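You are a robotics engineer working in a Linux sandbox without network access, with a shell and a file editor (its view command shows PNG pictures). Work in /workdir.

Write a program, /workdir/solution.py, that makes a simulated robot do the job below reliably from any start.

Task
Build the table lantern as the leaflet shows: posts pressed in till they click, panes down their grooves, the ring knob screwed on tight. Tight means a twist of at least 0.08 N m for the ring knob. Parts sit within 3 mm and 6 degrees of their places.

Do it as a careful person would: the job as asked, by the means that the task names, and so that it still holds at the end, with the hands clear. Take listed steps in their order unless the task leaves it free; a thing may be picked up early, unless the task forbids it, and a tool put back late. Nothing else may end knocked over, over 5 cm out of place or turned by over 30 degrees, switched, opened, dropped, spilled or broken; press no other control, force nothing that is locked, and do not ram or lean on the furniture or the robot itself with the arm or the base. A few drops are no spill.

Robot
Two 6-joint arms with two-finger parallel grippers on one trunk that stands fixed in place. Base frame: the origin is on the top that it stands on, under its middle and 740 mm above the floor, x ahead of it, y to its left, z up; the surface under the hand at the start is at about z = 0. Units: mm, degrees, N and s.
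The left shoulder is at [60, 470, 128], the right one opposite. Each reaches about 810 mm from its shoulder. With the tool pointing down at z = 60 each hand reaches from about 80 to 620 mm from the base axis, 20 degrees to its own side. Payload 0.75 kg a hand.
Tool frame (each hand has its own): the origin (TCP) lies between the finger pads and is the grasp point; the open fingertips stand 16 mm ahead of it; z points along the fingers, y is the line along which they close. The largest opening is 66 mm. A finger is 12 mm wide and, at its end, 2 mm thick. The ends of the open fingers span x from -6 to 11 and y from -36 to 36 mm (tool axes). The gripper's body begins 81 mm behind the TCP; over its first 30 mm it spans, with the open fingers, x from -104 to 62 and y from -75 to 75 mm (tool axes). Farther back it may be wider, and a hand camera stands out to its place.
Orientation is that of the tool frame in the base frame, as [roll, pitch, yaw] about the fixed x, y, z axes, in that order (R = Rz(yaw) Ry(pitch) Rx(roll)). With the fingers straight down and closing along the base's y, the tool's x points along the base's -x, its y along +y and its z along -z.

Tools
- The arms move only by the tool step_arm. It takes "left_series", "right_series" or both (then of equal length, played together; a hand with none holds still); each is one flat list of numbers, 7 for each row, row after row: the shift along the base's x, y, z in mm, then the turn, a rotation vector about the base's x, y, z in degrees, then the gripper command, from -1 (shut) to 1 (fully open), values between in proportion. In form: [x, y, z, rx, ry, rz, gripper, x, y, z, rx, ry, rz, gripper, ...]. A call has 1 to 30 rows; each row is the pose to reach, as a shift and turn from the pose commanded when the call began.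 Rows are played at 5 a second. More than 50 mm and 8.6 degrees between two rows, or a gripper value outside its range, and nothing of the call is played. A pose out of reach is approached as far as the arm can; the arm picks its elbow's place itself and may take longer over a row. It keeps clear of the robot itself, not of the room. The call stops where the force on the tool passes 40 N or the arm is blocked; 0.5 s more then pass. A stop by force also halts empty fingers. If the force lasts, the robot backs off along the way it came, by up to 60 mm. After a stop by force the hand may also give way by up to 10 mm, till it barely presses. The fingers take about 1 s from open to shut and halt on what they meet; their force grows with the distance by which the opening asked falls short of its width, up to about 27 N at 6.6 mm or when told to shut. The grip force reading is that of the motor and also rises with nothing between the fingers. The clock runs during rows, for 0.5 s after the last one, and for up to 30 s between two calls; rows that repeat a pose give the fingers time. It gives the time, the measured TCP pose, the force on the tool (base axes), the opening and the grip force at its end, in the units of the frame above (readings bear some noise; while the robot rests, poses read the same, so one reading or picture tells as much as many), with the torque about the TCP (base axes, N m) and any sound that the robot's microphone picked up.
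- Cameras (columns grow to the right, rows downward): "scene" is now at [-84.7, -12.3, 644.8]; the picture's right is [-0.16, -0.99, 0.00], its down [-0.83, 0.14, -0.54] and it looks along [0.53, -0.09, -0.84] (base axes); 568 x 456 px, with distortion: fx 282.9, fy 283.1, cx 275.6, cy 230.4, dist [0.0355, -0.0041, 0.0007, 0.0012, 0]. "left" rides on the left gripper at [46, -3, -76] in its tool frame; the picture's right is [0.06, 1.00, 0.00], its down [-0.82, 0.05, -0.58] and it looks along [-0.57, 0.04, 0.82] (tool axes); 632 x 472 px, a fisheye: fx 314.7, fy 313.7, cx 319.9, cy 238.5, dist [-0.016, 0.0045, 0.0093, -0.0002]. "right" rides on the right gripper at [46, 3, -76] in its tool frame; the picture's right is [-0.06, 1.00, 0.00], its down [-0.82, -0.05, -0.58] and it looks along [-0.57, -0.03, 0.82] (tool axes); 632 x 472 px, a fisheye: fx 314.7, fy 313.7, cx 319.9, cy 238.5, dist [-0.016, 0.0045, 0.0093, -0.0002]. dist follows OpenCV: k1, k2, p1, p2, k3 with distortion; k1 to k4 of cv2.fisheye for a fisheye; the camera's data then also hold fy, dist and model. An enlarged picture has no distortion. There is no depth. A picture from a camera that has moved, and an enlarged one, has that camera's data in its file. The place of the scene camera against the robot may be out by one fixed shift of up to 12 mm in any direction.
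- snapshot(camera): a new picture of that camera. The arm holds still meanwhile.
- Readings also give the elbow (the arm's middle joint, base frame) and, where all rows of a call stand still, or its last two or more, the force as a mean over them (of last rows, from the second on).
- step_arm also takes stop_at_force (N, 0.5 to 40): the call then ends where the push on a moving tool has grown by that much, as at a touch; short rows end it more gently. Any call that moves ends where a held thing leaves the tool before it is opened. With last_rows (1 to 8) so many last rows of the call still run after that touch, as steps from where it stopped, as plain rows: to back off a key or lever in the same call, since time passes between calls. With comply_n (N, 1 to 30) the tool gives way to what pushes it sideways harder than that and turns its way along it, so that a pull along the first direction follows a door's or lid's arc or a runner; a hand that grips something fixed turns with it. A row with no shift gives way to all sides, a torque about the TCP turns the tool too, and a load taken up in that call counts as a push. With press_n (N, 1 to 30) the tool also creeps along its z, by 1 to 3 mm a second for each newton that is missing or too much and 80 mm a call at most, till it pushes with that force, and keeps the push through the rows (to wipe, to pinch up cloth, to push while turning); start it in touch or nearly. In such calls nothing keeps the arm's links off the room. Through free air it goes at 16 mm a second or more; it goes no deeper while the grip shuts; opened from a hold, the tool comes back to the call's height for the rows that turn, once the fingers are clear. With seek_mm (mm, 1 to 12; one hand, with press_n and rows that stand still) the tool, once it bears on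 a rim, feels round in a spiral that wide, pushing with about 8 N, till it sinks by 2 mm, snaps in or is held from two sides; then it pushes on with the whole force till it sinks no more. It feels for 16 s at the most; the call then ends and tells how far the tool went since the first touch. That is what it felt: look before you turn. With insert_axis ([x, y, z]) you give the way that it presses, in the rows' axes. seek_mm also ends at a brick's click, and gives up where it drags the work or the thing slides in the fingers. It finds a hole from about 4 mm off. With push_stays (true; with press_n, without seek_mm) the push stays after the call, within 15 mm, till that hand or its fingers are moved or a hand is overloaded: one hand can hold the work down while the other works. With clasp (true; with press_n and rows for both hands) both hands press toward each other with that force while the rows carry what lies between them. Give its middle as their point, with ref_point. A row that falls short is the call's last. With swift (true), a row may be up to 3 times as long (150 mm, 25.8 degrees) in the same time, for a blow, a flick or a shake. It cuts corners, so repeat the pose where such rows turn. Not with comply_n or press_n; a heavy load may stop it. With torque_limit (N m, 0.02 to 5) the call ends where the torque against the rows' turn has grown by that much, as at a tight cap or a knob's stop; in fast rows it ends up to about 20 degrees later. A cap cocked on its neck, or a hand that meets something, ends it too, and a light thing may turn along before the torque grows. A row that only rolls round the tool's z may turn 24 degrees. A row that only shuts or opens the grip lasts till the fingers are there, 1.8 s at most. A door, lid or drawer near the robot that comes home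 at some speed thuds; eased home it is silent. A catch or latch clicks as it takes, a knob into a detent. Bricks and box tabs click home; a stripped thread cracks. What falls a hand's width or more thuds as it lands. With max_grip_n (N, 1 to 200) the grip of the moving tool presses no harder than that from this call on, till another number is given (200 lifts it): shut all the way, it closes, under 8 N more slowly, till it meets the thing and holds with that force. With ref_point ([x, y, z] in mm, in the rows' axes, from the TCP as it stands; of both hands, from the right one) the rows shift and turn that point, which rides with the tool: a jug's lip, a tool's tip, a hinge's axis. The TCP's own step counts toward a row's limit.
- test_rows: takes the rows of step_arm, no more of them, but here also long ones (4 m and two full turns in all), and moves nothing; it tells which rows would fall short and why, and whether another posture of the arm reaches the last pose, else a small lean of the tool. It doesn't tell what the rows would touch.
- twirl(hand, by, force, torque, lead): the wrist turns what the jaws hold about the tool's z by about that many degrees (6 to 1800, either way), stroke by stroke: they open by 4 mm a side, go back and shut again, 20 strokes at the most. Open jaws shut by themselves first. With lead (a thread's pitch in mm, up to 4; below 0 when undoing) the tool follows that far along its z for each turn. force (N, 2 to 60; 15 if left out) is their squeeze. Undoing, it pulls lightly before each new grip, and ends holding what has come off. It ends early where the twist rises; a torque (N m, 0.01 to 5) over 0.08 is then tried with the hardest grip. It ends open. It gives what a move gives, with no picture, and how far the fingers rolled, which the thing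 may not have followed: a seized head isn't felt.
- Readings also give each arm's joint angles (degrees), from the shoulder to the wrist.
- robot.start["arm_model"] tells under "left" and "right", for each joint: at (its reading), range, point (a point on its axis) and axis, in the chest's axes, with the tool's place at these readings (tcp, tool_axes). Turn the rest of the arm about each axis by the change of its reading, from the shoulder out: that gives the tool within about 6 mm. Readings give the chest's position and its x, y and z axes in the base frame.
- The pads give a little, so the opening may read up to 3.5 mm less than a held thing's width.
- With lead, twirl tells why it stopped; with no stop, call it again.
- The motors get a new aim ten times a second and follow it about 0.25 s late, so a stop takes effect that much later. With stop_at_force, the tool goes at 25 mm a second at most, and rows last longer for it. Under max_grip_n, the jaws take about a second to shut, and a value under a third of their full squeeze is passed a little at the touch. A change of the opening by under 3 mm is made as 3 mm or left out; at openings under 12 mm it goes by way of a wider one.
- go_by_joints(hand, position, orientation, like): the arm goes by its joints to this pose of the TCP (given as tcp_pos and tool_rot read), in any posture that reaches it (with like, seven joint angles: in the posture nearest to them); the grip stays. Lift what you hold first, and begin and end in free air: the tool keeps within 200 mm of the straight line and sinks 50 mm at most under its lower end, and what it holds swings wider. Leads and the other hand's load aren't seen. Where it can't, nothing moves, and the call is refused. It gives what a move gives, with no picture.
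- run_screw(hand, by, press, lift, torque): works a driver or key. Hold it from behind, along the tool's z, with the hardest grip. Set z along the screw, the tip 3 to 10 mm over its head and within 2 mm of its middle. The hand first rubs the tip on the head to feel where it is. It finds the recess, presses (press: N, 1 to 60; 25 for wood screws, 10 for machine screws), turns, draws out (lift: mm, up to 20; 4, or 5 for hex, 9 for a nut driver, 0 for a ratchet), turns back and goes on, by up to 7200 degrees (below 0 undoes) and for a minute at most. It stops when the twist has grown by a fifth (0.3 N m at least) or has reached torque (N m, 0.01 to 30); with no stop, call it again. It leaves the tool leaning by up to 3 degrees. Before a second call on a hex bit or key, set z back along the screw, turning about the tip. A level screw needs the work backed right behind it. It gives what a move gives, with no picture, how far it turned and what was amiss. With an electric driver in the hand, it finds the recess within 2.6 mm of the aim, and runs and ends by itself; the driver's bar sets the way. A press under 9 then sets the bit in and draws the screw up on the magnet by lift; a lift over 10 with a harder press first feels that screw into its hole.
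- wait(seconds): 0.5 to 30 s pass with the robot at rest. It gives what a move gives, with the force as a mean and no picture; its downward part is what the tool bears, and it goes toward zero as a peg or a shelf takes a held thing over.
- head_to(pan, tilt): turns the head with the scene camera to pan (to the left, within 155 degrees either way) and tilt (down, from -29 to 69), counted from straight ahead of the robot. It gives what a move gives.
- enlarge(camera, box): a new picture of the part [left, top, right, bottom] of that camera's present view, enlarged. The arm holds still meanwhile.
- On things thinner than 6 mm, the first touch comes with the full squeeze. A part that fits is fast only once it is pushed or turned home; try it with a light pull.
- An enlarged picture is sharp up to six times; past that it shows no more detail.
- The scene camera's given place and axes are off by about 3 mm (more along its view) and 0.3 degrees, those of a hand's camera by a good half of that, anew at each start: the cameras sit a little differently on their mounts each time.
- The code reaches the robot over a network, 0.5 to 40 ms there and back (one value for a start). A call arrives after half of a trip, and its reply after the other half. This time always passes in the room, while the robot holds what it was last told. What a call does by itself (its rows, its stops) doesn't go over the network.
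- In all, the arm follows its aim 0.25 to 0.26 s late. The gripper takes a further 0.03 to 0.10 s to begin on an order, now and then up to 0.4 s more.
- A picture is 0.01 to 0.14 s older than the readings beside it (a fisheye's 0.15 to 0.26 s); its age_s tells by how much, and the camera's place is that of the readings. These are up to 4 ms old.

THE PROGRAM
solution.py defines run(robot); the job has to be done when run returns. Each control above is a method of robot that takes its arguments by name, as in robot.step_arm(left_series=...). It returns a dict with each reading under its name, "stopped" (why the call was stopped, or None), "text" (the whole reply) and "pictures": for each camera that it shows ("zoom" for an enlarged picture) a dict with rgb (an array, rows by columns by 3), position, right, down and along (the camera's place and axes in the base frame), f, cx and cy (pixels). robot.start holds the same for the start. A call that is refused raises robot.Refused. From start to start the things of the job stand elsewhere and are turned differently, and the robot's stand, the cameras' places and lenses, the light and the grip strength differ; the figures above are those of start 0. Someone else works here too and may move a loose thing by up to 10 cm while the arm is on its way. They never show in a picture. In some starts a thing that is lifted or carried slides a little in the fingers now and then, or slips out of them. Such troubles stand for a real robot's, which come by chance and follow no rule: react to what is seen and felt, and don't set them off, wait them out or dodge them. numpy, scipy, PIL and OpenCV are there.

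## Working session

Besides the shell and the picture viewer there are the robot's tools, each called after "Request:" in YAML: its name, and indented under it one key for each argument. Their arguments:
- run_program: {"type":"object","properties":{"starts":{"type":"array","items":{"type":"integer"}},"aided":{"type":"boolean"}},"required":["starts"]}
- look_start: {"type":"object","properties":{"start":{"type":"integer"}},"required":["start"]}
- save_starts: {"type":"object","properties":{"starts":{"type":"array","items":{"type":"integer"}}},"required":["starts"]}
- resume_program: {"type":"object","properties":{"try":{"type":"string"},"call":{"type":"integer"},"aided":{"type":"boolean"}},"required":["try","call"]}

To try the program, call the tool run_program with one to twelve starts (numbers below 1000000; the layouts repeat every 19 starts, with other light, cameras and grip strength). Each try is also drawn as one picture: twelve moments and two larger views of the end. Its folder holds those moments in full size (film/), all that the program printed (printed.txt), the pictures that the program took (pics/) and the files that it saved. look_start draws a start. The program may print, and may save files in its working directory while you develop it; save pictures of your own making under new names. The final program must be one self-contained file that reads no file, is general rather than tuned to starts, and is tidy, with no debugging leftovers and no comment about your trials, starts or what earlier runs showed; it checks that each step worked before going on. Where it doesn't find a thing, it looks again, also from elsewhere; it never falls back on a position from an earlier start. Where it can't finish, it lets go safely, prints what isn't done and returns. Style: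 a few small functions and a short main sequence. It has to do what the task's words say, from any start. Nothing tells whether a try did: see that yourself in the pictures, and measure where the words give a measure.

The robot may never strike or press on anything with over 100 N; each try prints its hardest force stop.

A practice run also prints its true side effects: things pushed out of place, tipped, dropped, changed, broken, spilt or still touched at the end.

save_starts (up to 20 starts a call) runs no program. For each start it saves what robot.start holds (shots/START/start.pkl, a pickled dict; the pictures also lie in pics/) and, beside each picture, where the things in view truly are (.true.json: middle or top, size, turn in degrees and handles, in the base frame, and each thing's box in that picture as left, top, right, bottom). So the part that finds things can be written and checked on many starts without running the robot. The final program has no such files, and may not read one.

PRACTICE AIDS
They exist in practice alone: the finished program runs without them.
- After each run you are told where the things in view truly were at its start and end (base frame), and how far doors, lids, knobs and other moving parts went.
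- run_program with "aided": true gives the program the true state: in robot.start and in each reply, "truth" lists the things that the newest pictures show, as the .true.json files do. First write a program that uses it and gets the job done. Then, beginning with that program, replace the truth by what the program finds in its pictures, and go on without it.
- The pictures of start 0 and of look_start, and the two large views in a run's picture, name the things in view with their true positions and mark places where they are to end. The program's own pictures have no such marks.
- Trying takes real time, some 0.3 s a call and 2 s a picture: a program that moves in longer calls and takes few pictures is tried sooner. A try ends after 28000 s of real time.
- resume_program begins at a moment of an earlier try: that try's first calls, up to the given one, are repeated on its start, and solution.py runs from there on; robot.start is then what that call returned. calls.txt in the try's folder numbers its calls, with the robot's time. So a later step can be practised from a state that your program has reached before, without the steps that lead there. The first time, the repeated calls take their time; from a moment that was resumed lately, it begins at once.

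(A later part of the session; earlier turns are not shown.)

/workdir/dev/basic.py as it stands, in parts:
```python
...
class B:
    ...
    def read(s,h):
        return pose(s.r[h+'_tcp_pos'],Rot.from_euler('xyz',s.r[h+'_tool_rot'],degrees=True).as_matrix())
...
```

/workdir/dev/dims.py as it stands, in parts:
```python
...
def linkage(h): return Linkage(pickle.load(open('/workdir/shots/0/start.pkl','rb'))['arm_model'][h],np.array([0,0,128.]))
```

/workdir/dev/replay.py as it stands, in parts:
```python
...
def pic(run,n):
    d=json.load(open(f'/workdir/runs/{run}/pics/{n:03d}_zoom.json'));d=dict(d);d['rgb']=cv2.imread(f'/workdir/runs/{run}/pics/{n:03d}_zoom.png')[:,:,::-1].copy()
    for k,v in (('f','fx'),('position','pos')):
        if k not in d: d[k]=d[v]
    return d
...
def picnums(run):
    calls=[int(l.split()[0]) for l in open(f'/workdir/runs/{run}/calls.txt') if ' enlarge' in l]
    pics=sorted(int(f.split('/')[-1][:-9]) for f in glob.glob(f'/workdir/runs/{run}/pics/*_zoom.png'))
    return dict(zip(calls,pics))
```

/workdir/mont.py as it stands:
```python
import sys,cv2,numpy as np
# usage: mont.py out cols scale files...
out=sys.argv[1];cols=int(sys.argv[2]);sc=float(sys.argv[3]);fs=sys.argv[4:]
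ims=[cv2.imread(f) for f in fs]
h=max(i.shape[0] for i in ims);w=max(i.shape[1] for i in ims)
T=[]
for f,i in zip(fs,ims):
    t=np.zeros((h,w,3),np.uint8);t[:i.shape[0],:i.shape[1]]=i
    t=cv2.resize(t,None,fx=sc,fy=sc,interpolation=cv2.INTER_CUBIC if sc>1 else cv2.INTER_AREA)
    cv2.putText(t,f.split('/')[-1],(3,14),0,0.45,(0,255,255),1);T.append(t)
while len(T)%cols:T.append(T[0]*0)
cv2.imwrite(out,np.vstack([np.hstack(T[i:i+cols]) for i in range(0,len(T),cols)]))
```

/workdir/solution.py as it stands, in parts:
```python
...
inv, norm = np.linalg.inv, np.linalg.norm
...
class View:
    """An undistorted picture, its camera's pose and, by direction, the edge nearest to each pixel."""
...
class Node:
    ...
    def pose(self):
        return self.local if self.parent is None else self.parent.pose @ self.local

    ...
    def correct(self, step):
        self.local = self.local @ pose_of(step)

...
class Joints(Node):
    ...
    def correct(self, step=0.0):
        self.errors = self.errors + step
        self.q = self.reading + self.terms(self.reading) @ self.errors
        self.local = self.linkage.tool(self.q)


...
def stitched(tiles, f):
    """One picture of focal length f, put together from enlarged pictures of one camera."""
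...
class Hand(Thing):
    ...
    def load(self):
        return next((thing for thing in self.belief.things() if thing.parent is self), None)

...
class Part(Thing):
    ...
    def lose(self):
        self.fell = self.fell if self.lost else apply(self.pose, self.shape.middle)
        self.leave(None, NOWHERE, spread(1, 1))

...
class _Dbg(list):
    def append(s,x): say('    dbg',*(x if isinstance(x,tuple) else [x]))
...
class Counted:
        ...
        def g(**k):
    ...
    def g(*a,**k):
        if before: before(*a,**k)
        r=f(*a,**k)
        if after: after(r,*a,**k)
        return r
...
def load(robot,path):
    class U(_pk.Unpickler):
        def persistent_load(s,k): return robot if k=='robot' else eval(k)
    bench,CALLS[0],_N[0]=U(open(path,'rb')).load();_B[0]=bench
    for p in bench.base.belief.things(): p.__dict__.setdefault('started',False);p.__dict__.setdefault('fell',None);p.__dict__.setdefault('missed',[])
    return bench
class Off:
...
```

View /tmp/m.png

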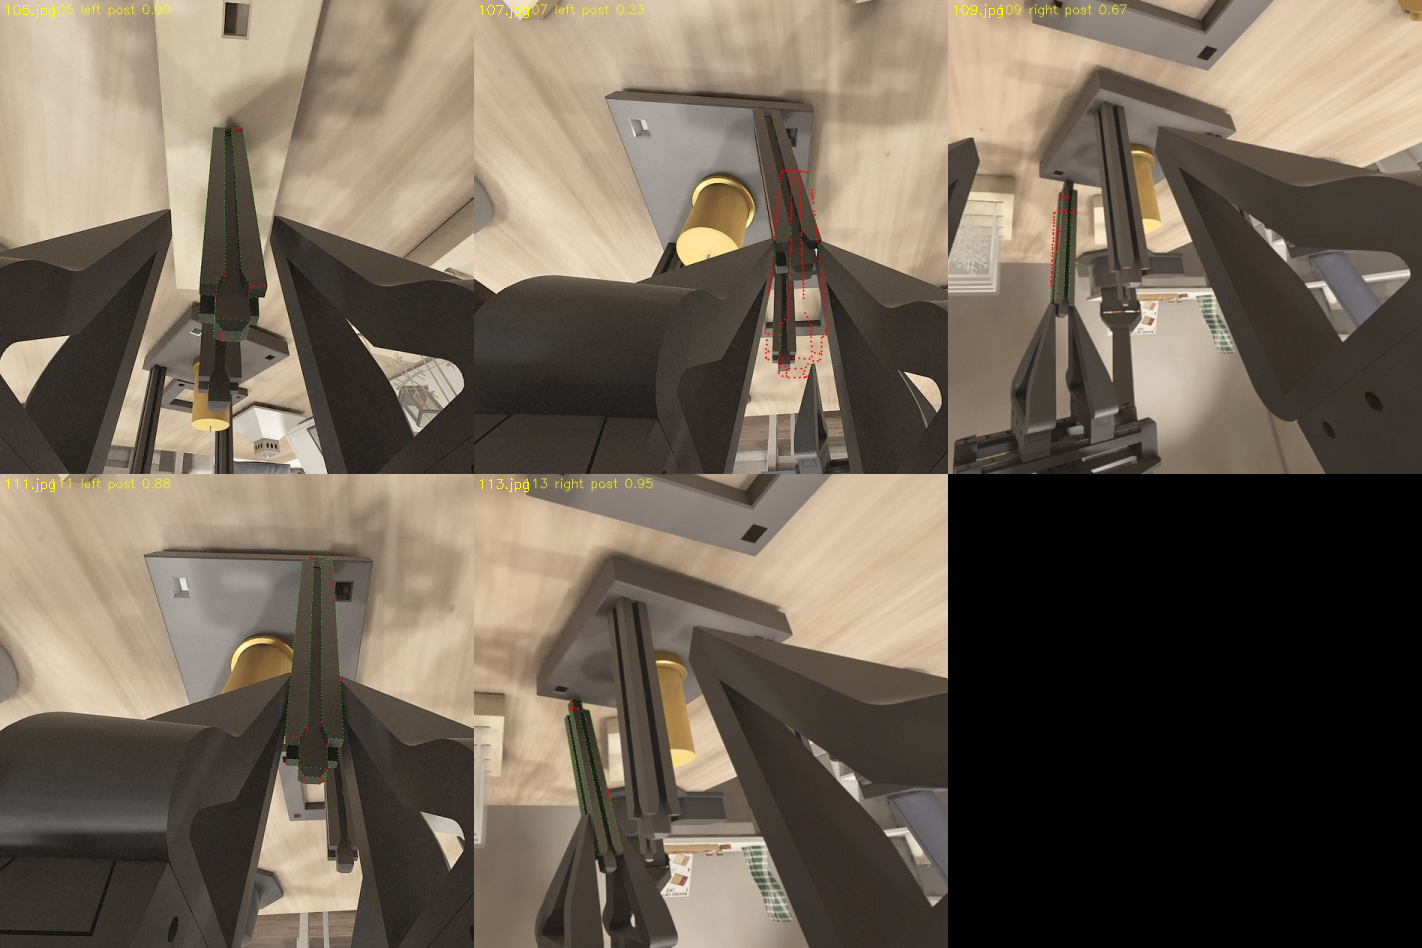

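```bash
cd /workdir && python3 mont.py /tmp/m.png 3 0.8 runs/052_start0/scene6.jpg runs/052_start10/scene6.jpg runs/052_start4/scene8.jpg runs/052_start10/scene8.jpg runs/052_start0/scene9.jpg runs/052_start8/scene9.jpg; awk '/DROP at row 8 of 27/,/RESULT 8/' runs/052_start0/log.txt | cut -c1-200 | head -80; cat dev/replay.py; grep -c "" /dev/null; for d in runs/04[3-8]_* runs/02[45]_*; do awk -v d=$d '/^== /{s=$2" "$3} /TROUBLE.*left the tool/{print d, s}' $d/log.txt; done
```

```text
 DROP at row 8 of 27 [492.6 171.1 317. ]
 TROUBLE dropped for practice c359
 FREE [('left', 26.9, array([478.9, 165.7, 350.1]))] c359 t842 r1826
 TRUTH 8 [([430.0, 307.0, 27.0], -2.0, 90), ([320.0, 412.0, 2.0], 48.0, 90), ([499.0, 200.0, 48.0], -67.0, 66)]
  [140 c374] scene>leaflet 0.76 n417 d[0.1 0.1 0.4 0.  0.1 0. ] chi3 sd[0.3 0.5 0.3 0.1 0.1 0.2]
  [141 c374] scene>base 0.85 n1002 d[ 0.5 -0.5 -0.7  0.   0.   0. ] chi3 sd[0.3 0.3 0.5 0.1 0.1 0.1]
  [142 c374] scene>post board 0.86 n360 d[-0.5 -0.2 -0.3  0.1 -0.1 -0. ] chi4 sd[0.4 0.3 0.7 0.1 0.1 0.1]
  [143 c374] scene>pane board 0.70/0.71 n467 d[-0.1  0.4 -0.6  0.1 -0.1 -0.1] chi2 sd[0.2 0.4 0.5 0.1 0.1 0.2]
  [144 c374] scene>roof 0.75/0.75 n340 d[ 0.  -0.1 -0.2  0.1 -0.1 -0. ] chi1 sd[0.2 0.7 0.8 0.1 0.1 0.2]
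  [145 c374] scene>top frame 0.86 n387 d[ 0.6 -0.4 -1.1  0.2  0.1  0. ] chi5 sd[0.4 0.3 0.6 0.1 0.1 0.2]
  [146 c374] scene>ring knob 0.61/0.59 n63 d[ 0.3  0.   0.1  0.1 -2.7  0.8] chi2 sd[0.5 0.4 0.6 0.1 1.8 0.5]
   search best 0.42 [669.3  56.    1.5]
 inspect pane None [505.9 195.4  50. ] [84.7 35.1 40. ] truth [([499.0, 200.0, 48.0], -67.0, 66)]
 peer left [-25.8   1.4 110.4  -8.1  49.8  23.8]
  [147 c385] left>pane 0.88 n581 d[ 0.6 -1.9  0.3 -0.1 -0.  -0.3] chi0 sd[1.  1.  0.2 0.6 0.5 0.4]
 inspected True [505.7 194.8  51.7] [84.7 35.2 39.9] c385 t887 r1933
 found base[295  50   0] post b[241 237   0] pane b[430 218   0] roof[ 259 -428    0] top fr[ 319 -222    0] ring k[ 443 -115   14] pane[457 175  29]
== 6 pane c386 t891 r1938
 way 12.7 [('left', [-10.0, 0.0, 107.0, 169.0, -0.0, 62.0])]
 inspect pane None [505.7 194.8  51.7] [84.7 35.2 39.9] truth [([499.0, 200.0, 48.0], -67.0, 66)]
 peer left [-26.    1.3 110.7  -8.6  49.3  23.5]
  [148 c388] left>pane 0.83 n682 d[-0.1 -0.   0.1  0.  -0.   0.1] chi0 sd[0.7 0.7 0.2 0.4 0.3 0.3]
 inspected True [505.7 194.9  51.7] [84.7 35.2 39.9] c388 t896 r1946
  [--- c391] left>pane hidden
  [--- c394] left>pane hidden
 grabbed gap 1.8 hold err [-0.9 -0.   0.8 -0.  -0.1  0. ] grip 27.2
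 lifted 1.8 [0.5, -1.2, -1.0] [0.04, -0.02, 0.02] c402 t920 r1980
 put_in c402 t920 r1980
 peer right [ 34.2   8.1  83.6  28.   77.9 -72. ]
  [149 c405] left>base 0.67/0.67 n276 d[-1.5 -0.7 -0.5  0.2  0.3  0.2] chi2 sd[0.7 0.9 1.2 0.3 0.2 0.3]
  [--- c405] left>pane hidden
  [150 c406] right>base 0.82 n1071 d[ 0.3 -0.2  0.6 -0.   0.   0. ] chi0 sd[0.7 0.8 0.9 0.2 0.2 0.2]
  [151 c406] right>pane 0.85 n286 d[ 2.  -2.9  4.   0.1 -0.7 -0.1] chi9 sd[1.1 1.  0.5 0.5 0.6 0.4]
 hover [ -1.   -0.8 129.1   1.4  -0.8   0. ] q [ -42.9   24.3   59.7  -38.8   86.9 -100.5]
  [152 c412] left>base 0.76 n419 d[ 0.4  0.   0.2  0.1 -0.   0. ] chi0 sd[0.5 0.6 0.9 0.2 0.2 0.2]
  [--- c412] left>pane hidden
  [153 c413] right>base 0.81 n1261 d[-0.2  0.1  0.1  0.   0.2 -0. ] chi0 sd[0.5 0.6 0.7 0.2 0.2 0.2]
  [154 c413] right>pane 0.83 n391 d[-0.9 -1.3 -0.4  0.  -0.  -0.2] chi3 sd[0.9 0.8 0.5 0.4 0.5 0.3]
 hover [ -0.1  -0.8 127.7   1.5  -0.1   0. ] q [ -43.3   24.4   59.6  -38.1   86.7 -100.8]
 enter True [  0.7  -1.3 104.8   0.1   0.2   0.1] [2.9, -2.1, 0.0] [0.04, 0.03, 0.03]
 TROUBLE the pane sticks c421
 FREE [('left', 1.8, array([344.8,  32.7, 131.2]))] c421 t952 r2041
  [155 c440] scene>leaflet 0.77 n417 d[ 1.1  0.5  0.4 -0.1  0.2 -0. ] chi25 sd[0.3 0.5 0.3 0.1 0.1 0.2]
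  [156 c440] scene>base 0.84 n1000 d[ 0.4 -0.4 -0.6  0.   0.   0. ] chi2 sd[0.3 0.3 0.5 0.1 0.1 0.1]
  [157 c440] scene>post board 0.87 n365 d[-0.6 -0.2 -0.4  0.1 -0.1 -0. ] chi5 sd[0.4 0.3 0.6 0.1 0.1 0.1]
  [158 c440] scene>pane board 0.75/0.75 n461 d[-0.1  0.2 -0.4  0.1 -0.1 -0.1] chi1 sd[0.2 0.4 0.4 0.1 0.1 0.2]
  [159 c440] scene>roof 0.74/0.75 n338 d[-0.  -0.  -0.1  0.1 -0.  -0. ] chi1 sd[0.2 0.7 0.8 0.1 0.1 0.2]
  [160 c440] scene>top frame 0.83 n391 d[ 0.5 -0.4 -1.   0.2  0.1  0. ] chi5 sd[0.4 0.3 0.6 0.1 0.1 0.2]
  [161 c440] scene>ring knob 0.53/0.55 n68 d[ 0.4 -0.1 -0.1  0.1 -1.7  0.5] chi1 sd[0.5 0.3 0.6 0.1 1.7 0.5]
 found base[296  50   0] post b[241 236   0] pane b[430 218   0] roof[ 259 -428    0] top fr[ 320 -223    0] ring k[ 443 -116   14]
== 6 pane c440 t973 r2079
 way 0.0 [('left', [-10.0, 0.0, 107.0, 169.0, -0.0, 62.0])]
 put_in c440 t973 r2079
 peer right [ 34.5   8.1  84.   27.9  77.6 -71.7]
  [162 c443] left>base 0.66/0.65 n315 d[-0.6 -1.1 -0.7  0.   0.1  0. ] chi1 sd[0.7 0.8 1.1 0.3 0.2 0.3]
  [--- c443] left>pane hidden
  [163 c444] right>base 0.81 n1108 d[ 0.3 -0.   0.4 -0.   0.1 -0. ] chi0 sd[0.7 0.7 0.9 0.2 0.2 0.2]
  [164 c444] right>pane 0.85 n308 d[-2.2 -2.  -0.2  0.1  0.5 -0.3] chi4 sd[1.1 0.9 0.5 0.5 0.6 0.4]
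 hover [  0.2   0.  128.1   1.5  -0.7   0.2] q [ -43.    24.2   60.3  -39.1   86.2 -100.3]
  [165 c450] left>base 0.75 n423 d[ 0.   0.4 -0.1  0.1  0.   0.1] chi0 sd[0.5 0.6 0.9 0.2 0.2 0.2]
  [--- c450] left>pane hidden
  [166 c451] right>base 0.80 n1289 d[-0.3 -0.5  0.3 -0.   0.1 -0. ] chi1 sd[0.5 0.6 0.6 0.2 0.2 0.2]
  [167 c451] right>pane 0.83 n392 d[-1.3 -1.  -0.9  0.1 -0.  -0.3] chi3 sd[0.9 0.8 0.5 0.4 0.5 0.3]
 hover [ -0.2  -0.2 127.6   1.5  -0.6   0.2] q [ -42.9   24.1   60.3  -39.    86.2 -100.2]
 enter True [  1.6   0.4 105.3   0.   -0.3   0.3] [3.4, -2.4, 1.0] [0.04, 0.06, 0.01]
 TROUBLE the pane sticks c455
 FREE [('left', 1.8, array([345. ,  31.8, 130.9]))] c455 t1004 r2124
 peer right [  -5.7  -19.8  102.2    9.9  100.9 -109. ]
  [--- c470] right>leaflet hidden
  [168 c470] right>leaflet 0.95 n48 d[ 0.  -0.1 -0.   0.   0.   2.7] chi0 sd[10.3  0.7  4.   0.4  0.4  0.3]
  [169 c470] right>base 0.68/0.67 n533 d[ 1.2  0.7  1.8  0.  -0.3  0.2] chi1 sd[1.2 0.9 1.2 0.3 0.2 0.2]
  [170 c470] right>post board 0.67/0.67 n56 d[0.  0.1 0.4 0.1 0.  0. ] chi0 sd[1.3 1.  1.1 0.3 0.2 0.2]
  [171 c470] right>pane board 0.75 n141 d[-0.7  0.6 -0.8  0.1 -0.4  0.1] chi5 sd[1.4 0.7 0.8 0.2 0.2 0.2]
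  [172 c470] right>roof 0.82 n616 d[ 0.5 -1.1  0.5  0.  -0.1  0.1] chi1 sd[0.3 0.3 0.9 0.2 0.2 0.2]
  [173 c470] right>top frame 0.85 n330 d[ 0.2  0.   0.  -0.1 -0.  -0. ] chi1 sd[0.3 0.4 0.6 0.1 0.2 0.2]
  [--- c470] right>ring knob hidden
   search best 0.37 [414.   62.   14.1]
  [174 c480] scene>ring knob 0.52/0.52 n68 d[ 0.1  0.   0.1  0.1 -2.1  0.6] chi2 sd[0.5 0.3 0.6 0.1 1.6 0.5]
 found base[296  49   0] post b[241 236   0] pane b[430 218   0] roof[ 259 -428    0] top fr[ 320 -223    0] ring k[ 443 -116   14]
== 6 pane c480 t1049 r2203
import json
def pic(run,n):
    d=json.load(open(f'/workdir/runs/{run}/pics/{n:03d}_zoom.json'));d=dict(d);d['rgb']=cv2.imread(f'/workdir/runs/{run}/pics/{n:03d}_zoom.png')[:,:,::-1].copy()
    for k,v in (('f','fx'),('position','pos')):
        if k not in d: d[k]=d[v]
    return d
def hview(hand,d):
    T=camera_pose(d)@inv(hand.mount)
    r=hand.linkage.angles(T)
    hand.track(T,r);hand.track(T,hand.joints.reading)
    return View(d,hand.camera.pose)
def overlay(view,things,box,k=3):
    x0,y0,x1,y1=box
    im=cv2.resize(((view.rgb[y0:y1,x0:x1,::-1]/255.)**.7*255).astype(np.uint8),None,fx=k,fy=k,interpolation=cv2.INTER_CUBIC)
    for shape,T,c in things:
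        s=visible(view,shape,T,(),3000)
        for p in (view.project(apply(T,s[0]))-[x0,y0]+.5)*k-.5: cv2.circle(im,tuple(np.rint(p).astype(int)),1,c,-1)
    return im
GLASS=Shape().solid(square((45.5,1.5),0),square((45.5,1.5),114))
import glob,re
def picnums(run):
    calls=[int(l.split()[0]) for l in open(f'/workdir/runs/{run}/calls.txt') if ' enlarge' in l]
    pics=sorted(int(f.split('/')[-1][:-9]) for f in glob.glob(f'/workdir/runs/{run}/pics/*_zoom.png'))
    return dict(zip(calls,pics))
0
runs/043_start22 7 pane
runs/043_start22 10 top
runs/043_start25 1 candle
runs/046_start31 11 roof
runs/046_start41 11 roof
runs/046_start42 9 paneawk: fatal: cannot open file `runs/048_start43/log.txt' for reading: No such file or directory
awk: fatal: cannot open file `runs/048_start44/log.txt' for reading: No such file or directory
awk: fatal: cannot open file `runs/048_start45/log.txt' for reading: No such file or directory
awk: fatal: cannot open file `runs/048_start46/log.txt' for reading: No such file or directory
awk: fatal: cannot open file `runs/048_start47/log.txt' for reading: No such file or directory
awk: fatal: cannot open file `runs/048_start48/log.txt' for reading: No such file or directory
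awk: fatal: cannot open file `runs/048_start49/log.txt' for reading: No such file or directory
awk: fatal: cannot open file `runs/048_start50/log.txt' for reading: No such file or directory
awk: fatal: cannot open file `runs/048_start51/log.txt' for reading: No such file or directory
awk: fatal: cannot open file `runs/048_start52/log.txt' for reading: No such file or directory
awk: fatal: cannot open file `runs/048_start53/log.txt' for reading: No such file or directory
awk: fatal: cannot open file `runs/048_start54/log.txt' for reading: No such file or directory
awk: fatal: cannot open file `runs/024_start0/log.txt' for reading: No such file or directory
awk: fatal: cannot open file `runs/024_start1/log.txt' for reading: No such file or directory
awk: fatal: cannot open file `runs/024_start10/log.txt' for reading: No such file or directory
awk: fatal: cannot open file `runs/024_start11/log.txt' for reading: No such file or directory
awk: fatal: cannot open file `runs/024_start2/log.txt' for reading: No such file or directory
awk: fatal: cannot open file `runs/024_start3/log.txt' for reading: No such file or directory
awk: fatal: cannot open file `runs/024_start4/log.txt' for reading: No such file or directory
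awk: fatal: cannot open file `runs/024_start5/log.txt' for reading: No such file or directory
awk: fatal: cannot open file `runs/024_start6/log.txt' for reading: No such file or directory
awk: fatal: cannot open file `runs/024_start7/log.txt' for reading: No such file or directory
awk: fatal: cannot open file `runs/024_start8/log.txt' for reading: No such file or directory
awk: fatal: cannot open file `runs/024_start9/log.txt' for reading: No such file or directory
awk: fatal: cannot open file `runs/025_start12/log.txt' for reading: No such file or directory
awk: fatal: cannot open file `runs/025_start13/log.txt' for reading: No such file or directory
awk: fatal: cannot open file `runs/025_start14/log.txt' for reading: No such file or directory
awk: fatal: cannot open file `runs/025_start15/log.txt' for reading: No such file or directory
awk: fatal: cannot open file `runs/025_start16/log.txt' for reading: No such file or directory
awk: fatal: cannot open file `runs/025_start17/log.txt' for reading: No such file or directory
awk: fatal: cannot open file `runs/025_start18/log.txt' for reading: No such file or directory
```

View /tmp/m.png

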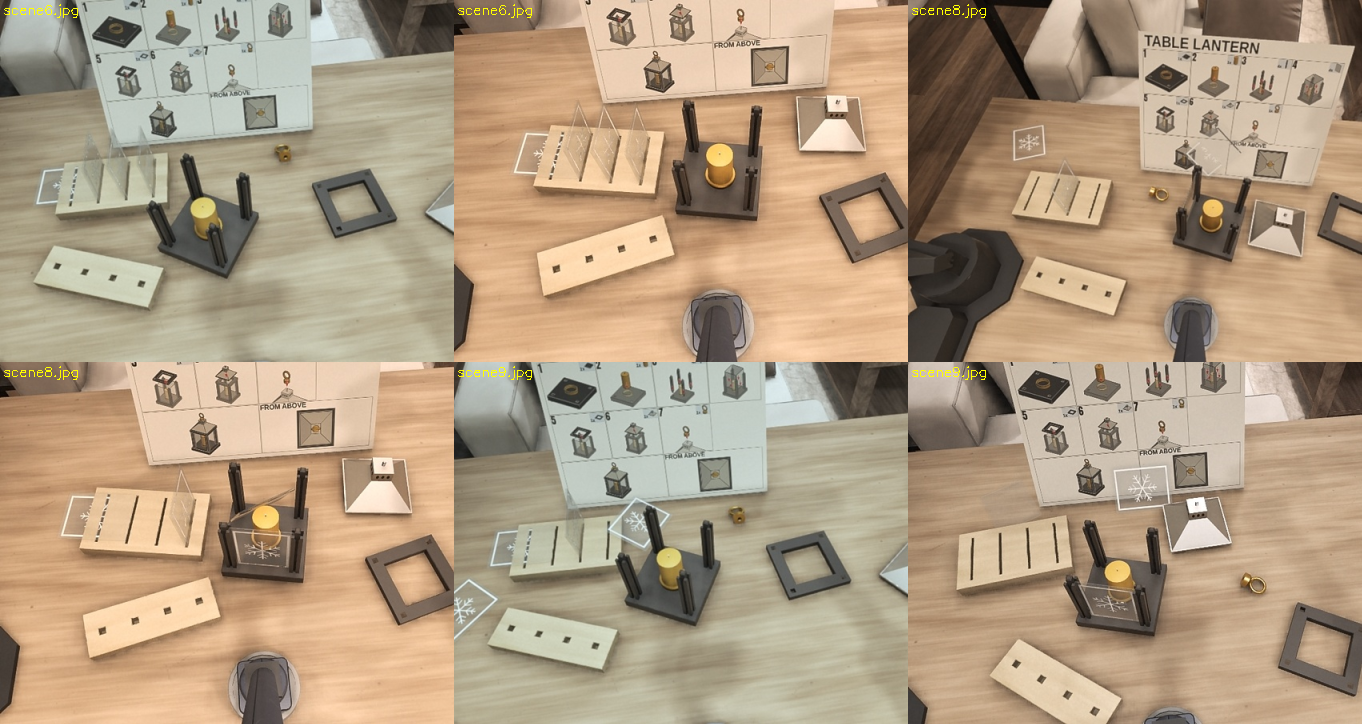

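```bash
cd /workdir && cat dev/drops.py | head -60; echo ------; cat dev/srch.py | head -50; echo -----; cat src/b2_parts.py | sed -n 1,99p; awk '/DROP at row 6 of 30/,/RESULT 6/' runs/052_start0/log.txt | grep -v "scene>" | cut -c1-200 | head -70
```

```text
# offline: the scene views after each practice drop
exec(open('/workdir/solution.py').read())
CASES=[('041_start0',[(436,306,27),(467,15,2),(456,100,19),(463,73,18)]),('041_start6',[(576,350,2),(407,428,18),(356,151,44),(327,173,45)]),
('041_start11',[(424,152,2),(406,133,16),(420,143,16),(414,133,21)]),('041_start15',[(474,444,19),(347,57,67),(543,248,48)]),
('040_start3',[(252,-103,20),(350,138,8),(223,253,8)]),('040_start12',[(523,-236,24),(391,104,18)])]
def cases():
    for run_,truths in CASES:
        log=open(f'runs/{run_}/log.txt').read();cs=[int(c) for c in re.findall(r'dropped for practice c(\d+)',log)]
        for c,t in zip(cs,truths): yield run_,c,np.array(t,float)
    yield '028_start9',155,np.array([329,46,33.])
def case(run_,c):
    P=picnums(run_);b=load(Off(int(run_.split('start')[1])),f'runs/{run_}/state_free_c{c}.pkl')
    part=[h.load for h in b.hands if h.load][0];part.lose()
    for h in b.hands: h.joints.reading=np.array([5*h.linkage.signs[0],-35,75,0,110,0.]);h.joints.correct()
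    calls=[int(l.split()[0]) for l in open(f'runs/{run_}/calls.txt') if ' enlarge' in l and int(l.split()[0])>c]
    run12=[k for k in calls[:16] if k-calls[0]==calls.index(k)]
    return b,part,View(stitched([pic(run_,P[k]) for k in run12],850),b.scene.pose)
if __name__=='__main__':
    say=lambda *a:None
    sel=list(map(int,_sys.argv[1:]))
    for i,(run_,c,t) in enumerate(cases()):
        if i not in sel: continue
        b,part,view=case(run_,c)
        for p in b.parts[1:4]: b.scene.see(view,p)
        t0=_time.time();G=b.scene.guesses(view,part)
        print(i,run_,part.name,'fell',part.fell,'true',t,[int(norm(apply(T,part.shape.middle)-t)) for T,_ in G],'%.0fs'%(_time.time()-t0),flush=True)
------
exec(open('/tmp/sol_s.py').read())
import glob,json
DBG=[]
def pano(n):
    st=_pk.load(open(glob.glob(f'/workdir/runs/02[45]_start{n}/tiles.pkl')[0],'rb'))[0];d=st['pictures']['scene']
    return View(dict(rgb=cv2.imread(f'/workdir/pano/{n}.png')[:,:,::-1],f=3*d['f'],cx=3*d['cx'],cy=3*d['cy']),camera_pose(d)),json.load(open(f'/workdir/shots/{n}/pics/000_scene.true.json'))['things']
R=lambda yaws,T=np.eye(4):[turn(z=a)@T for a in yaws]
pb=board_shape((100,35),21,4.8);qb=board_shape((100,60),25,(2.25,46.6))
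for x in SLOTS: pb.add(POST.shape,shift(x,0,20.5));qb.add(PANE.shape,shift(x,0,25)@turn(y=-1.75)@turn(z=90)@shift(z=-18))
items=[('leaflet',leaflet_shape(),R(range(-110,-69,2))),('cast',BASE.shape,R(range(0,90,6))),('post b',pb,R(range(-180,0,5))),('pane b',qb,R(range(-180,0,5))),('roof',ROOF.shape,R(range(0,90,6))),('top',FRAME.shape,R(range(0,90,6))),
 ('bees',CANDLE.shape,R([0])+R(range(0,180,10),shift(-35,0,20)@turn(y=90))),('knob',KNOB.shape,R(range(0,360,15),shift(z=8)@turn(x=105.5)@shift(z=-23)))]
for n in map(int,_sys.argv[1:]):
    v,th=pano(n);others=[(robot_shape(),np.eye(4))];out=[]
    for name,S,rests in items:
        t0=_time.time();f=search(v,S,rests,others);t=[t for t in th if name in t['name']][0]
        mid=lambda T:apply(T,[0,0,{'knob':23,'bees':35}.get(name,0)])[:2]
        e=norm(mid(f.pose)-t['centre'][:2]);found,fits=DBG[-1]
        rank=[i for i,(s,T) in enumerate(found) if norm(mid(T)-t['centre'][:2])<30]
        second=max([g.score for g in fits if norm(mid(g.pose)-t['centre'][:2])>30],default=0)
        out.append(f"{name[:6]} {f.score:.2f}/{second:.2f} e{e:.0f} r{rank[0] if rank else -1} {_time.time()-t0:.0f}s");others.append((S,f.pose))
    print(n,' | '.join(out),flush=True)
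-----


def base_shape():
    S = Shape().solid(square(66, 4.5), square(66, 22.9)).outline(square(65, 24))
    S.solid(circle(24, 24), circle(24, 34)).outline(circle(20.6, 34))
    for x, y, _ in square(50, 0):
        S.outline(square(5.77, 24, x, y)).outline(square(4.77, 22.9, x, y))
    return S.box(66, 0, 24).box(20, 24, 34)


def candle_shape():
    return Shape().solid(circle(20, 0), circle(20, 70)).box(18, 0, 70).box(2, 70, 77)


def post_shape():
    S = Shape()
    for yaw in QUARTERS:
        S.add(Shape().solid(square(3, 0, 5, 5), square(3, 110.3, 5, 5), square(2.05, 115.3, 5.95, 5.95)), turn(z=yaw))
    return S.solid(square(4, -13.5), square(4, 122.4), square(2.2, 124.2)).box(8, 0, 115).box(4, -14, 124)


def pane_shape():
    """The glass hardly shows, so the edges are those of its print."""
    S = Shape()
    for half, angle in (((39.5, 52), 0), ((36.3, 48.9), 0), ((1, 30), 0), ((1, 30), 60), ((1, 30), 120)):
        S.add(Shape().outline(square(half, 0), FLAT), shift(z=57) @ turn(x=90) @ turn(z=angle))
    return S.box((45.5, 1.5), 0, 114)


def frame_shape():
    S = Shape()
    for yaw in QUARTERS:
        bar = Shape().solid(square((61, 10.5), 0, 0, 50.5), square((61, 10.5), 12, 0, 50.5), edges=False)
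        for half in (61, 40):
            bar.edge(np.array([half, half, 0.]), np.array([half, half, 12.]))
        S.add(bar.outline(square(4.4, 12, 50, 50)).box((61, 10.5), 0, 12, 0, 50.5), turn(z=yaw))
    for half, z in itertools.product((61, 40), (0, 12)):
        S.outline(square(half, z))
    return S


def roof_shape():
    S = Shape().solid(square(58, 8), square(58, 11)).solid(square(56, 11), square(17, 45))
    S.solid(square(16.9, 45), square(16.9, 66)).solid(circle(3, 66, 24), circle(3, 74.3, 24))
    return S.box(39, 0, 8).box(58, 8, 14).box(40, 14, 30).box(17, 30, 66).box(3, 66, 75)


def knob_shape():
    S = Shape().solid(circle(12, 0), circle(12, 9), circle(6.7, 14)).outline(circle(4.4, 0, 24))
    rings = [apply(shift(z=29) @ turn(y=a) @ shift(x=13.9), circle(2.95, 0, 16)) for a in range(0, 360, 15)]
    for ring, after in zip(rings, rings[1:] + rings[:1]):
        P, way = Shape().solid(ring, after), (after - ring).mean(0)
        keep = np.abs(P.along @ way) > 0.9 * norm(way)
        P.points, P.along, P.faces, P.round = P.points[keep], P.along[keep], P.faces[keep], P.round[keep] | True
        S.add(P)
    return S.box(11, 0, 12).box((17, 3), 12, 46)


def board_shape(half, height, slot):
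    S = Shape().solid(square(half, 0), square(half, height - 0.7), square(np.subtract(half, 0.7), height))
    for x in SLOTS:
        S.outline(square(slot, height, x))
    return S.box(half, 0, height)


def leaflet_shape():
    sheet = Shape().outline(square((210, 148), 0)).box((210, 148), -5, 0)
    return Shape().add(sheet, shift(0, -19, 135) @ turn(x=61.3)).box((210, 96), 0, 30)


@functools.lru_cache(64)
def hand_shape(gap, sweep=0):
    """The gripper in its tool frame, with the space that its fingers sweep in opening by so much more."""
    S = Shape()
    for side in (1, -1):
        tip, middle, root = (np.array([[x, side * (gap / 2 + y), z] for x in xs for y in np.add(ys, [0, sweep / 2])])
                             for xs, ys, z in FINGER)
        S.solid(tip, middle).solid(middle, root, edges=False)
    keep = S.points[:, 2] > -28
    S.points, S.along, S.faces, S.round = S.points[keep], S.along[keep], S.faces[keep], S.round[keep]
    for half, x, front, back in (((20, 75), 0, -58, -100), ((80, 28), -36, -82, -135), ((36, 36), 0, -82, -235)):
        S.solid(square(half, front, x), square(half, back, x), edges=False)
    return S


def hand_balls(gap):
    """Balls (x, y, z, radius) that cover the gripper in its tool frame, the fingers' first."""
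    z = np.r_[15.7, 8, 0, np.arange(-10, -70, -10)]
    xs, ys, zs = (np.array(v) for v in zip(*FINGER))
    balls = [np.c_[np.interp(-z, -zs, x), side * (gap / 2 + np.interp(-z, -zs, y)), z, 0 * z]
             for x in xs.T for y in ys.T for side in (1, -1)]
    balls += [[[0, y, -84, 22] for y in (-56, -28, 0, 28, 56)], [[x, 0, -108, 30] for x in (-86, -45, 0)]]
    return np.vstack([*balls, [[50, 0, -76, 15], [0, 0, -150, 38], [0, 0, -200, 38]]])


FLAT = np.array([[0, 0, 1], [0, 0, -1]])
QUARTERS = 0, 90, 180, 270
SLOTS = -75, -25, 25, 75
FINGER = ((-1.27, 8.58), (0, 1.4), 15.7), ((-16.1, 17.8), (3.65, 20.8), -30), ((-26, 25), (5, 28), -58)
 DROP at row 6 of 30 [427.7 290.5 193.6]
 TROUBLE dropped for practice c213
 FREE [('left', 26.9, array([425.7, 287.4, 229.9]))] c213 t460 r976
 TRUTH 6 [([430.0, 307.0, 27.0], -2.0, 90)]
 inspect pane pane board [432.5 294.6  64. ] [  0.1   3.1 100. ] truth [([430.0, 307.0, 27.0], -2.0, 90)]
 peer left [ -7.9  -2.8 107.1  -9.6  72.2  69.8]
  [109 c230] left>pane 0.13/0.12 n598 d[-3.8 -6.8  4.9  1.6 -0.2  0.2] chi24 sd[2.  2.1 1.7 1.1 1.1 1.1] NO
 TROUBLE the right hand has no place to look from c231
 inspected False [432.5 294.6  64. ] [  0.1   3.1 100. ] c231 t478 r1003
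   search best 0.41 [669.3  56.    1.5]
 peer left [ 42.6 -26.3 118.8 -18.9  92.  102.3]
   search best 0.40 [ 604.5 -191.9    1.5]
 peer right [ 56.8  20.4  66.1   6.4  74.7 -19.2]
   search best 0.52 [674.1 570.4   1.5]
 inspect pane None [682.  514.    1.5] [ 13.9 -99.    0. ] truth []
 peer left [ 5.  21.7 91.8 -2.1 46.8  6.3]
  [110 c254] left>pane 0.26/0.32 n510 d[37.2 -0.5 -4.6 -0.1 -8.  -0.4] chi22 sd[8.8 1.6 7.7 0.3 5.  0.4] NO
 TROUBLE the right hand has no place to look from c255
 inspected False [682.  514.    1.5] [ 13.9 -99.    0. ] c255 t592 r1220
 inspect pane None [424.4 414.7  46.5] [ 67.5 -68.2  28. ] truth []
 peer left [ -8.2 -11.7 116.4   0.2  75.2   7.3]
  [--- c257] left>pane hidden
 TROUBLE the right hand has no place to look from c258
 inspected False [424.4 414.7  46.5] [ 67.5 -68.2  28. ] c258 t599 r1227
 found base[295  50   0] post b[241 236   0] pane b[430 218   0] roof[ 259 -427    0] top fr[ 319 -222    0] ring k[ 442 -116   14] pane[   0    0 5000]
== 6 pane c258 t599 r1227
 TROUBLE cannot find the pane c258
 FREE [] c258 t599 r1227
 inspect pane pane board [432.6 294.6  64. ] [  0.1   3.1 100. ] truth [([430.0, 307.0, 27.0], -2.0, 90)]
 peer left [ -8.5  -3.  107.6  -8.8  71.7  69.3]
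  [118 c269] left>pane 0.13/0.14 n597 d[-4.6 -6.4  5.3  1.6 -0.4  0.6] chi27 sd[2.  2.1 1.7 1.1 1.1 1.1] NO
 TROUBLE the right hand has no place to look from c270
 inspected False [432.6 294.6  64. ] [  0.1   3.1 100. ] c270 t610 r1246
   search best 0.40 [669.3  56.    1.5]
 peer left [ 43.1 -26.2 119.2 -19.1  91.5 103.4]
   search best 0.39 [ 536.5 -159.9    1.5]
 peer right [ 57.   21.1  64.5   6.1  75.2 -19. ]
   search best 0.54 [558.  453.1   1.5]
 inspect pane None [562.  510.    1.5] [ 7.  99.8  0. ] truth []
 peer left [  5.4   7.  107.8  -1.   55.3   6.2]
  [119 c293] left>pane 0.12/0.16 n623 d[-4.1 -0.9 13.7 -0.1  4.7  0.2] chi5 sd[8.8 1.5 7.5 0.3 5.  0.4] NO
 TROUBLE the right hand has no place to look from c294
 inspected False [562.  510.    1.5] [ 7.  99.8  0. ] c294 t728 r1612
 inspect pane None [585.5 317.1  57.5] [ 49.7 -75.5 -42.8] truth []
 peer left [ -7.8   1.3 116.9 -19.1  35.6  35.2]
  [--- c296] left>pane hidden
 TROUBLE the right hand has no place to look from c297
 inspected False [585.5 317.1  57.5] [ 49.7 -75.5 -42.8] c297 t736 r1623
 inspect pane None [569.7 410.1  48.8] [ 52.9 -78.   33.3] truth []
 peer left [-4.4  5.7 99.6 -2.1 65.1 11.2]
  [--- c299] left>pane hidden
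 TROUBLE the right hand has no place to look from c300
 inspected False [569.7 410.1  48.8] [ 52.9 -78.   33.3] c300 t745 r1633
 found base[295  50   0] post b[241 236   0] pane b[430 218   0] roof[ 259 -428    0] top fr[ 319 -222    0] ring k[ 443 -115   14] pane[   0    0 5000]
 TROUBLE cannot find the pane c300
 RESULT 6 failed cannot find the pane
```

```bash
cd /workdir && cat > dev/drops2.py <<'EOF'
# offline: the hand views after practice drops of run 052
exec(open('/workdir/solution.py').read());exec(open('/workdir/dev/replay.py').read())
def groups(run_,c0,c1):
    calls=[int(l.split()[0]) for l in open(f'runs/{run_}/calls.txt') if ' enlarge' in l and c0<int(l.split()[0])<=c1]
    G=[[calls[0]]]
    for k in calls[1:]:
        if k==G[-1][-1]+1: G[-1].append(k)
        else: G.append([k])
    return G
def state(run_,c):
    b=load(Off(int(run_.split('start')[1])),f'runs/{run_}/state_free_c{c}.pkl')
    part=[h.load for h in b.hands if h.load][0];part.lose()
    rest(b);return b,part
def rest(b):
    for h in b.hands: h.joints.reading=np.array([5*h.linkage.signs[0],-35,75,0,110,0.]);h.joints.correct()
def view_from(b,run_,g):
    P=picnums(run_);rest(b)
    if len(g)==13: g=g[1:]
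    tiles=[pic(run_,P[k]) for k in g]
    if norm(np.array(tiles[0]['position'])-b.scene.pose[:3,3])<30: return b.scene,View(stitched(tiles,850) if len(g)>1 else tiles[0],b.scene.pose)
    for h in sorted(b.hands,key=lambda h:norm(h.linkage.shoulder-tiles[0]['position'])):
        pass
    return tiles
if __name__=='__main__':
    for run_,c0,c1 in (('052_start0',213,258),('052_start10',276,327),('052_start4',427,495),('052_start10',531,581),('052_start8',198,246),('052_start8',425,476)):
        print(run_,groups(run_,c0,c1))
EOF
python3 dev/drops2.py; ls runs/052_start0/pics | head -5; cat runs/052_start0/pics/100_zoom.json
```

```text
052_start0 [[218], [220, 221, 222, 223, 224, 225, 226, 227, 228], [230], [232, 233, 234, 235, 236, 237, 238, 239, 240], [242, 243, 244, 245], [248, 249, 250, 251], [254], [257]]
052_start10 [[281], [283, 284, 285, 286, 287, 288, 289, 290, 291], [293], [296], [298, 299, 300, 301, 302, 303, 304, 305, 306], [308, 309, 310, 311], [314, 315, 316, 317], [320], [323], [326]]
052_start4 [[432], [434, 435, 436, 437, 438, 439, 440, 441, 442, 443, 444, 445, 446, 447, 448, 449, 450, 451, 452, 453, 454, 455, 456, 457], [459], [462, 463, 464, 465], [467], [470], [472], [475], [478, 479, 480, 481], [483], [486], [489], [492], [494]]
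052_start10 [[536], [538, 539, 540, 541, 542, 543, 544, 545, 546], [548], [551], [553, 554, 555, 556, 557, 558, 559, 560, 561], [563, 564, 565, 566], [569], [572, 573, 574, 575], [579]]
052_start8 [[203], [205, 206, 207, 208, 209, 210, 211, 212, 213, 214, 215, 216, 217, 218, 219, 220, 221, 222, 223, 224, 225, 226, 227, 228], [230, 231, 232, 233], [236, 237, 238, 239], [242], [245]]
052_start8 [[430], [432, 433, 434, 435, 436, 437, 438, 439, 440, 441, 442, 443], [445], [448], [450, 451, 452, 453, 454, 455, 456, 457, 458, 459, 460, 461], [463, 464, 465, 466], [469, 470, 471, 472], [475]]
000_left.json
000_left.png
000_right.json
000_right.png
000_scene.jsoncat: runs/052_start0/pics/100_zoom.json: No such file or directory
```

```bash
cd /workdir && cat > /tmp/a.py <<'EOF'
__name__='x'
exec(open('/workdir/dev/drops2.py').read())
ims=[]
for run_,g in (('052_start0',[242,243,244,245]),('052_start10',[308,309,310,311]),('052_start4',[462,463,464,465]),('052_start10',[563,564,565,566]),('052_start8',[230,231,232,233]),('052_start8',[463,464,465,466])):
    P=picnums(run_);tiles=[pic(run_,P[k]) for k in g];v=stitched(tiles,500);print(v['rgb'].shape)
    cv2.imwrite(f'/tmp/v_{run_}_{g[0]}.png',v['rgb'][:,:,::-1])
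EOF
python3 /tmp/a.py; python3 mont.py /tmp/m.png 3 0.55 /tmp/v_052_start0_242.png /tmp/v_052_start10_308.png /tmp/v_052_start4_462.png /tmp/v_052_start10_563.png /tmp/v_052_start8_230.png /tmp/v_052_start8_463.png
```

```text
(2144, 1737, 3)
(2144, 2144, 3)
(1673, 2144, 3)
(1664, 2144, 3)
(2144, 2144, 3)
(2144, 2144, 3)
```

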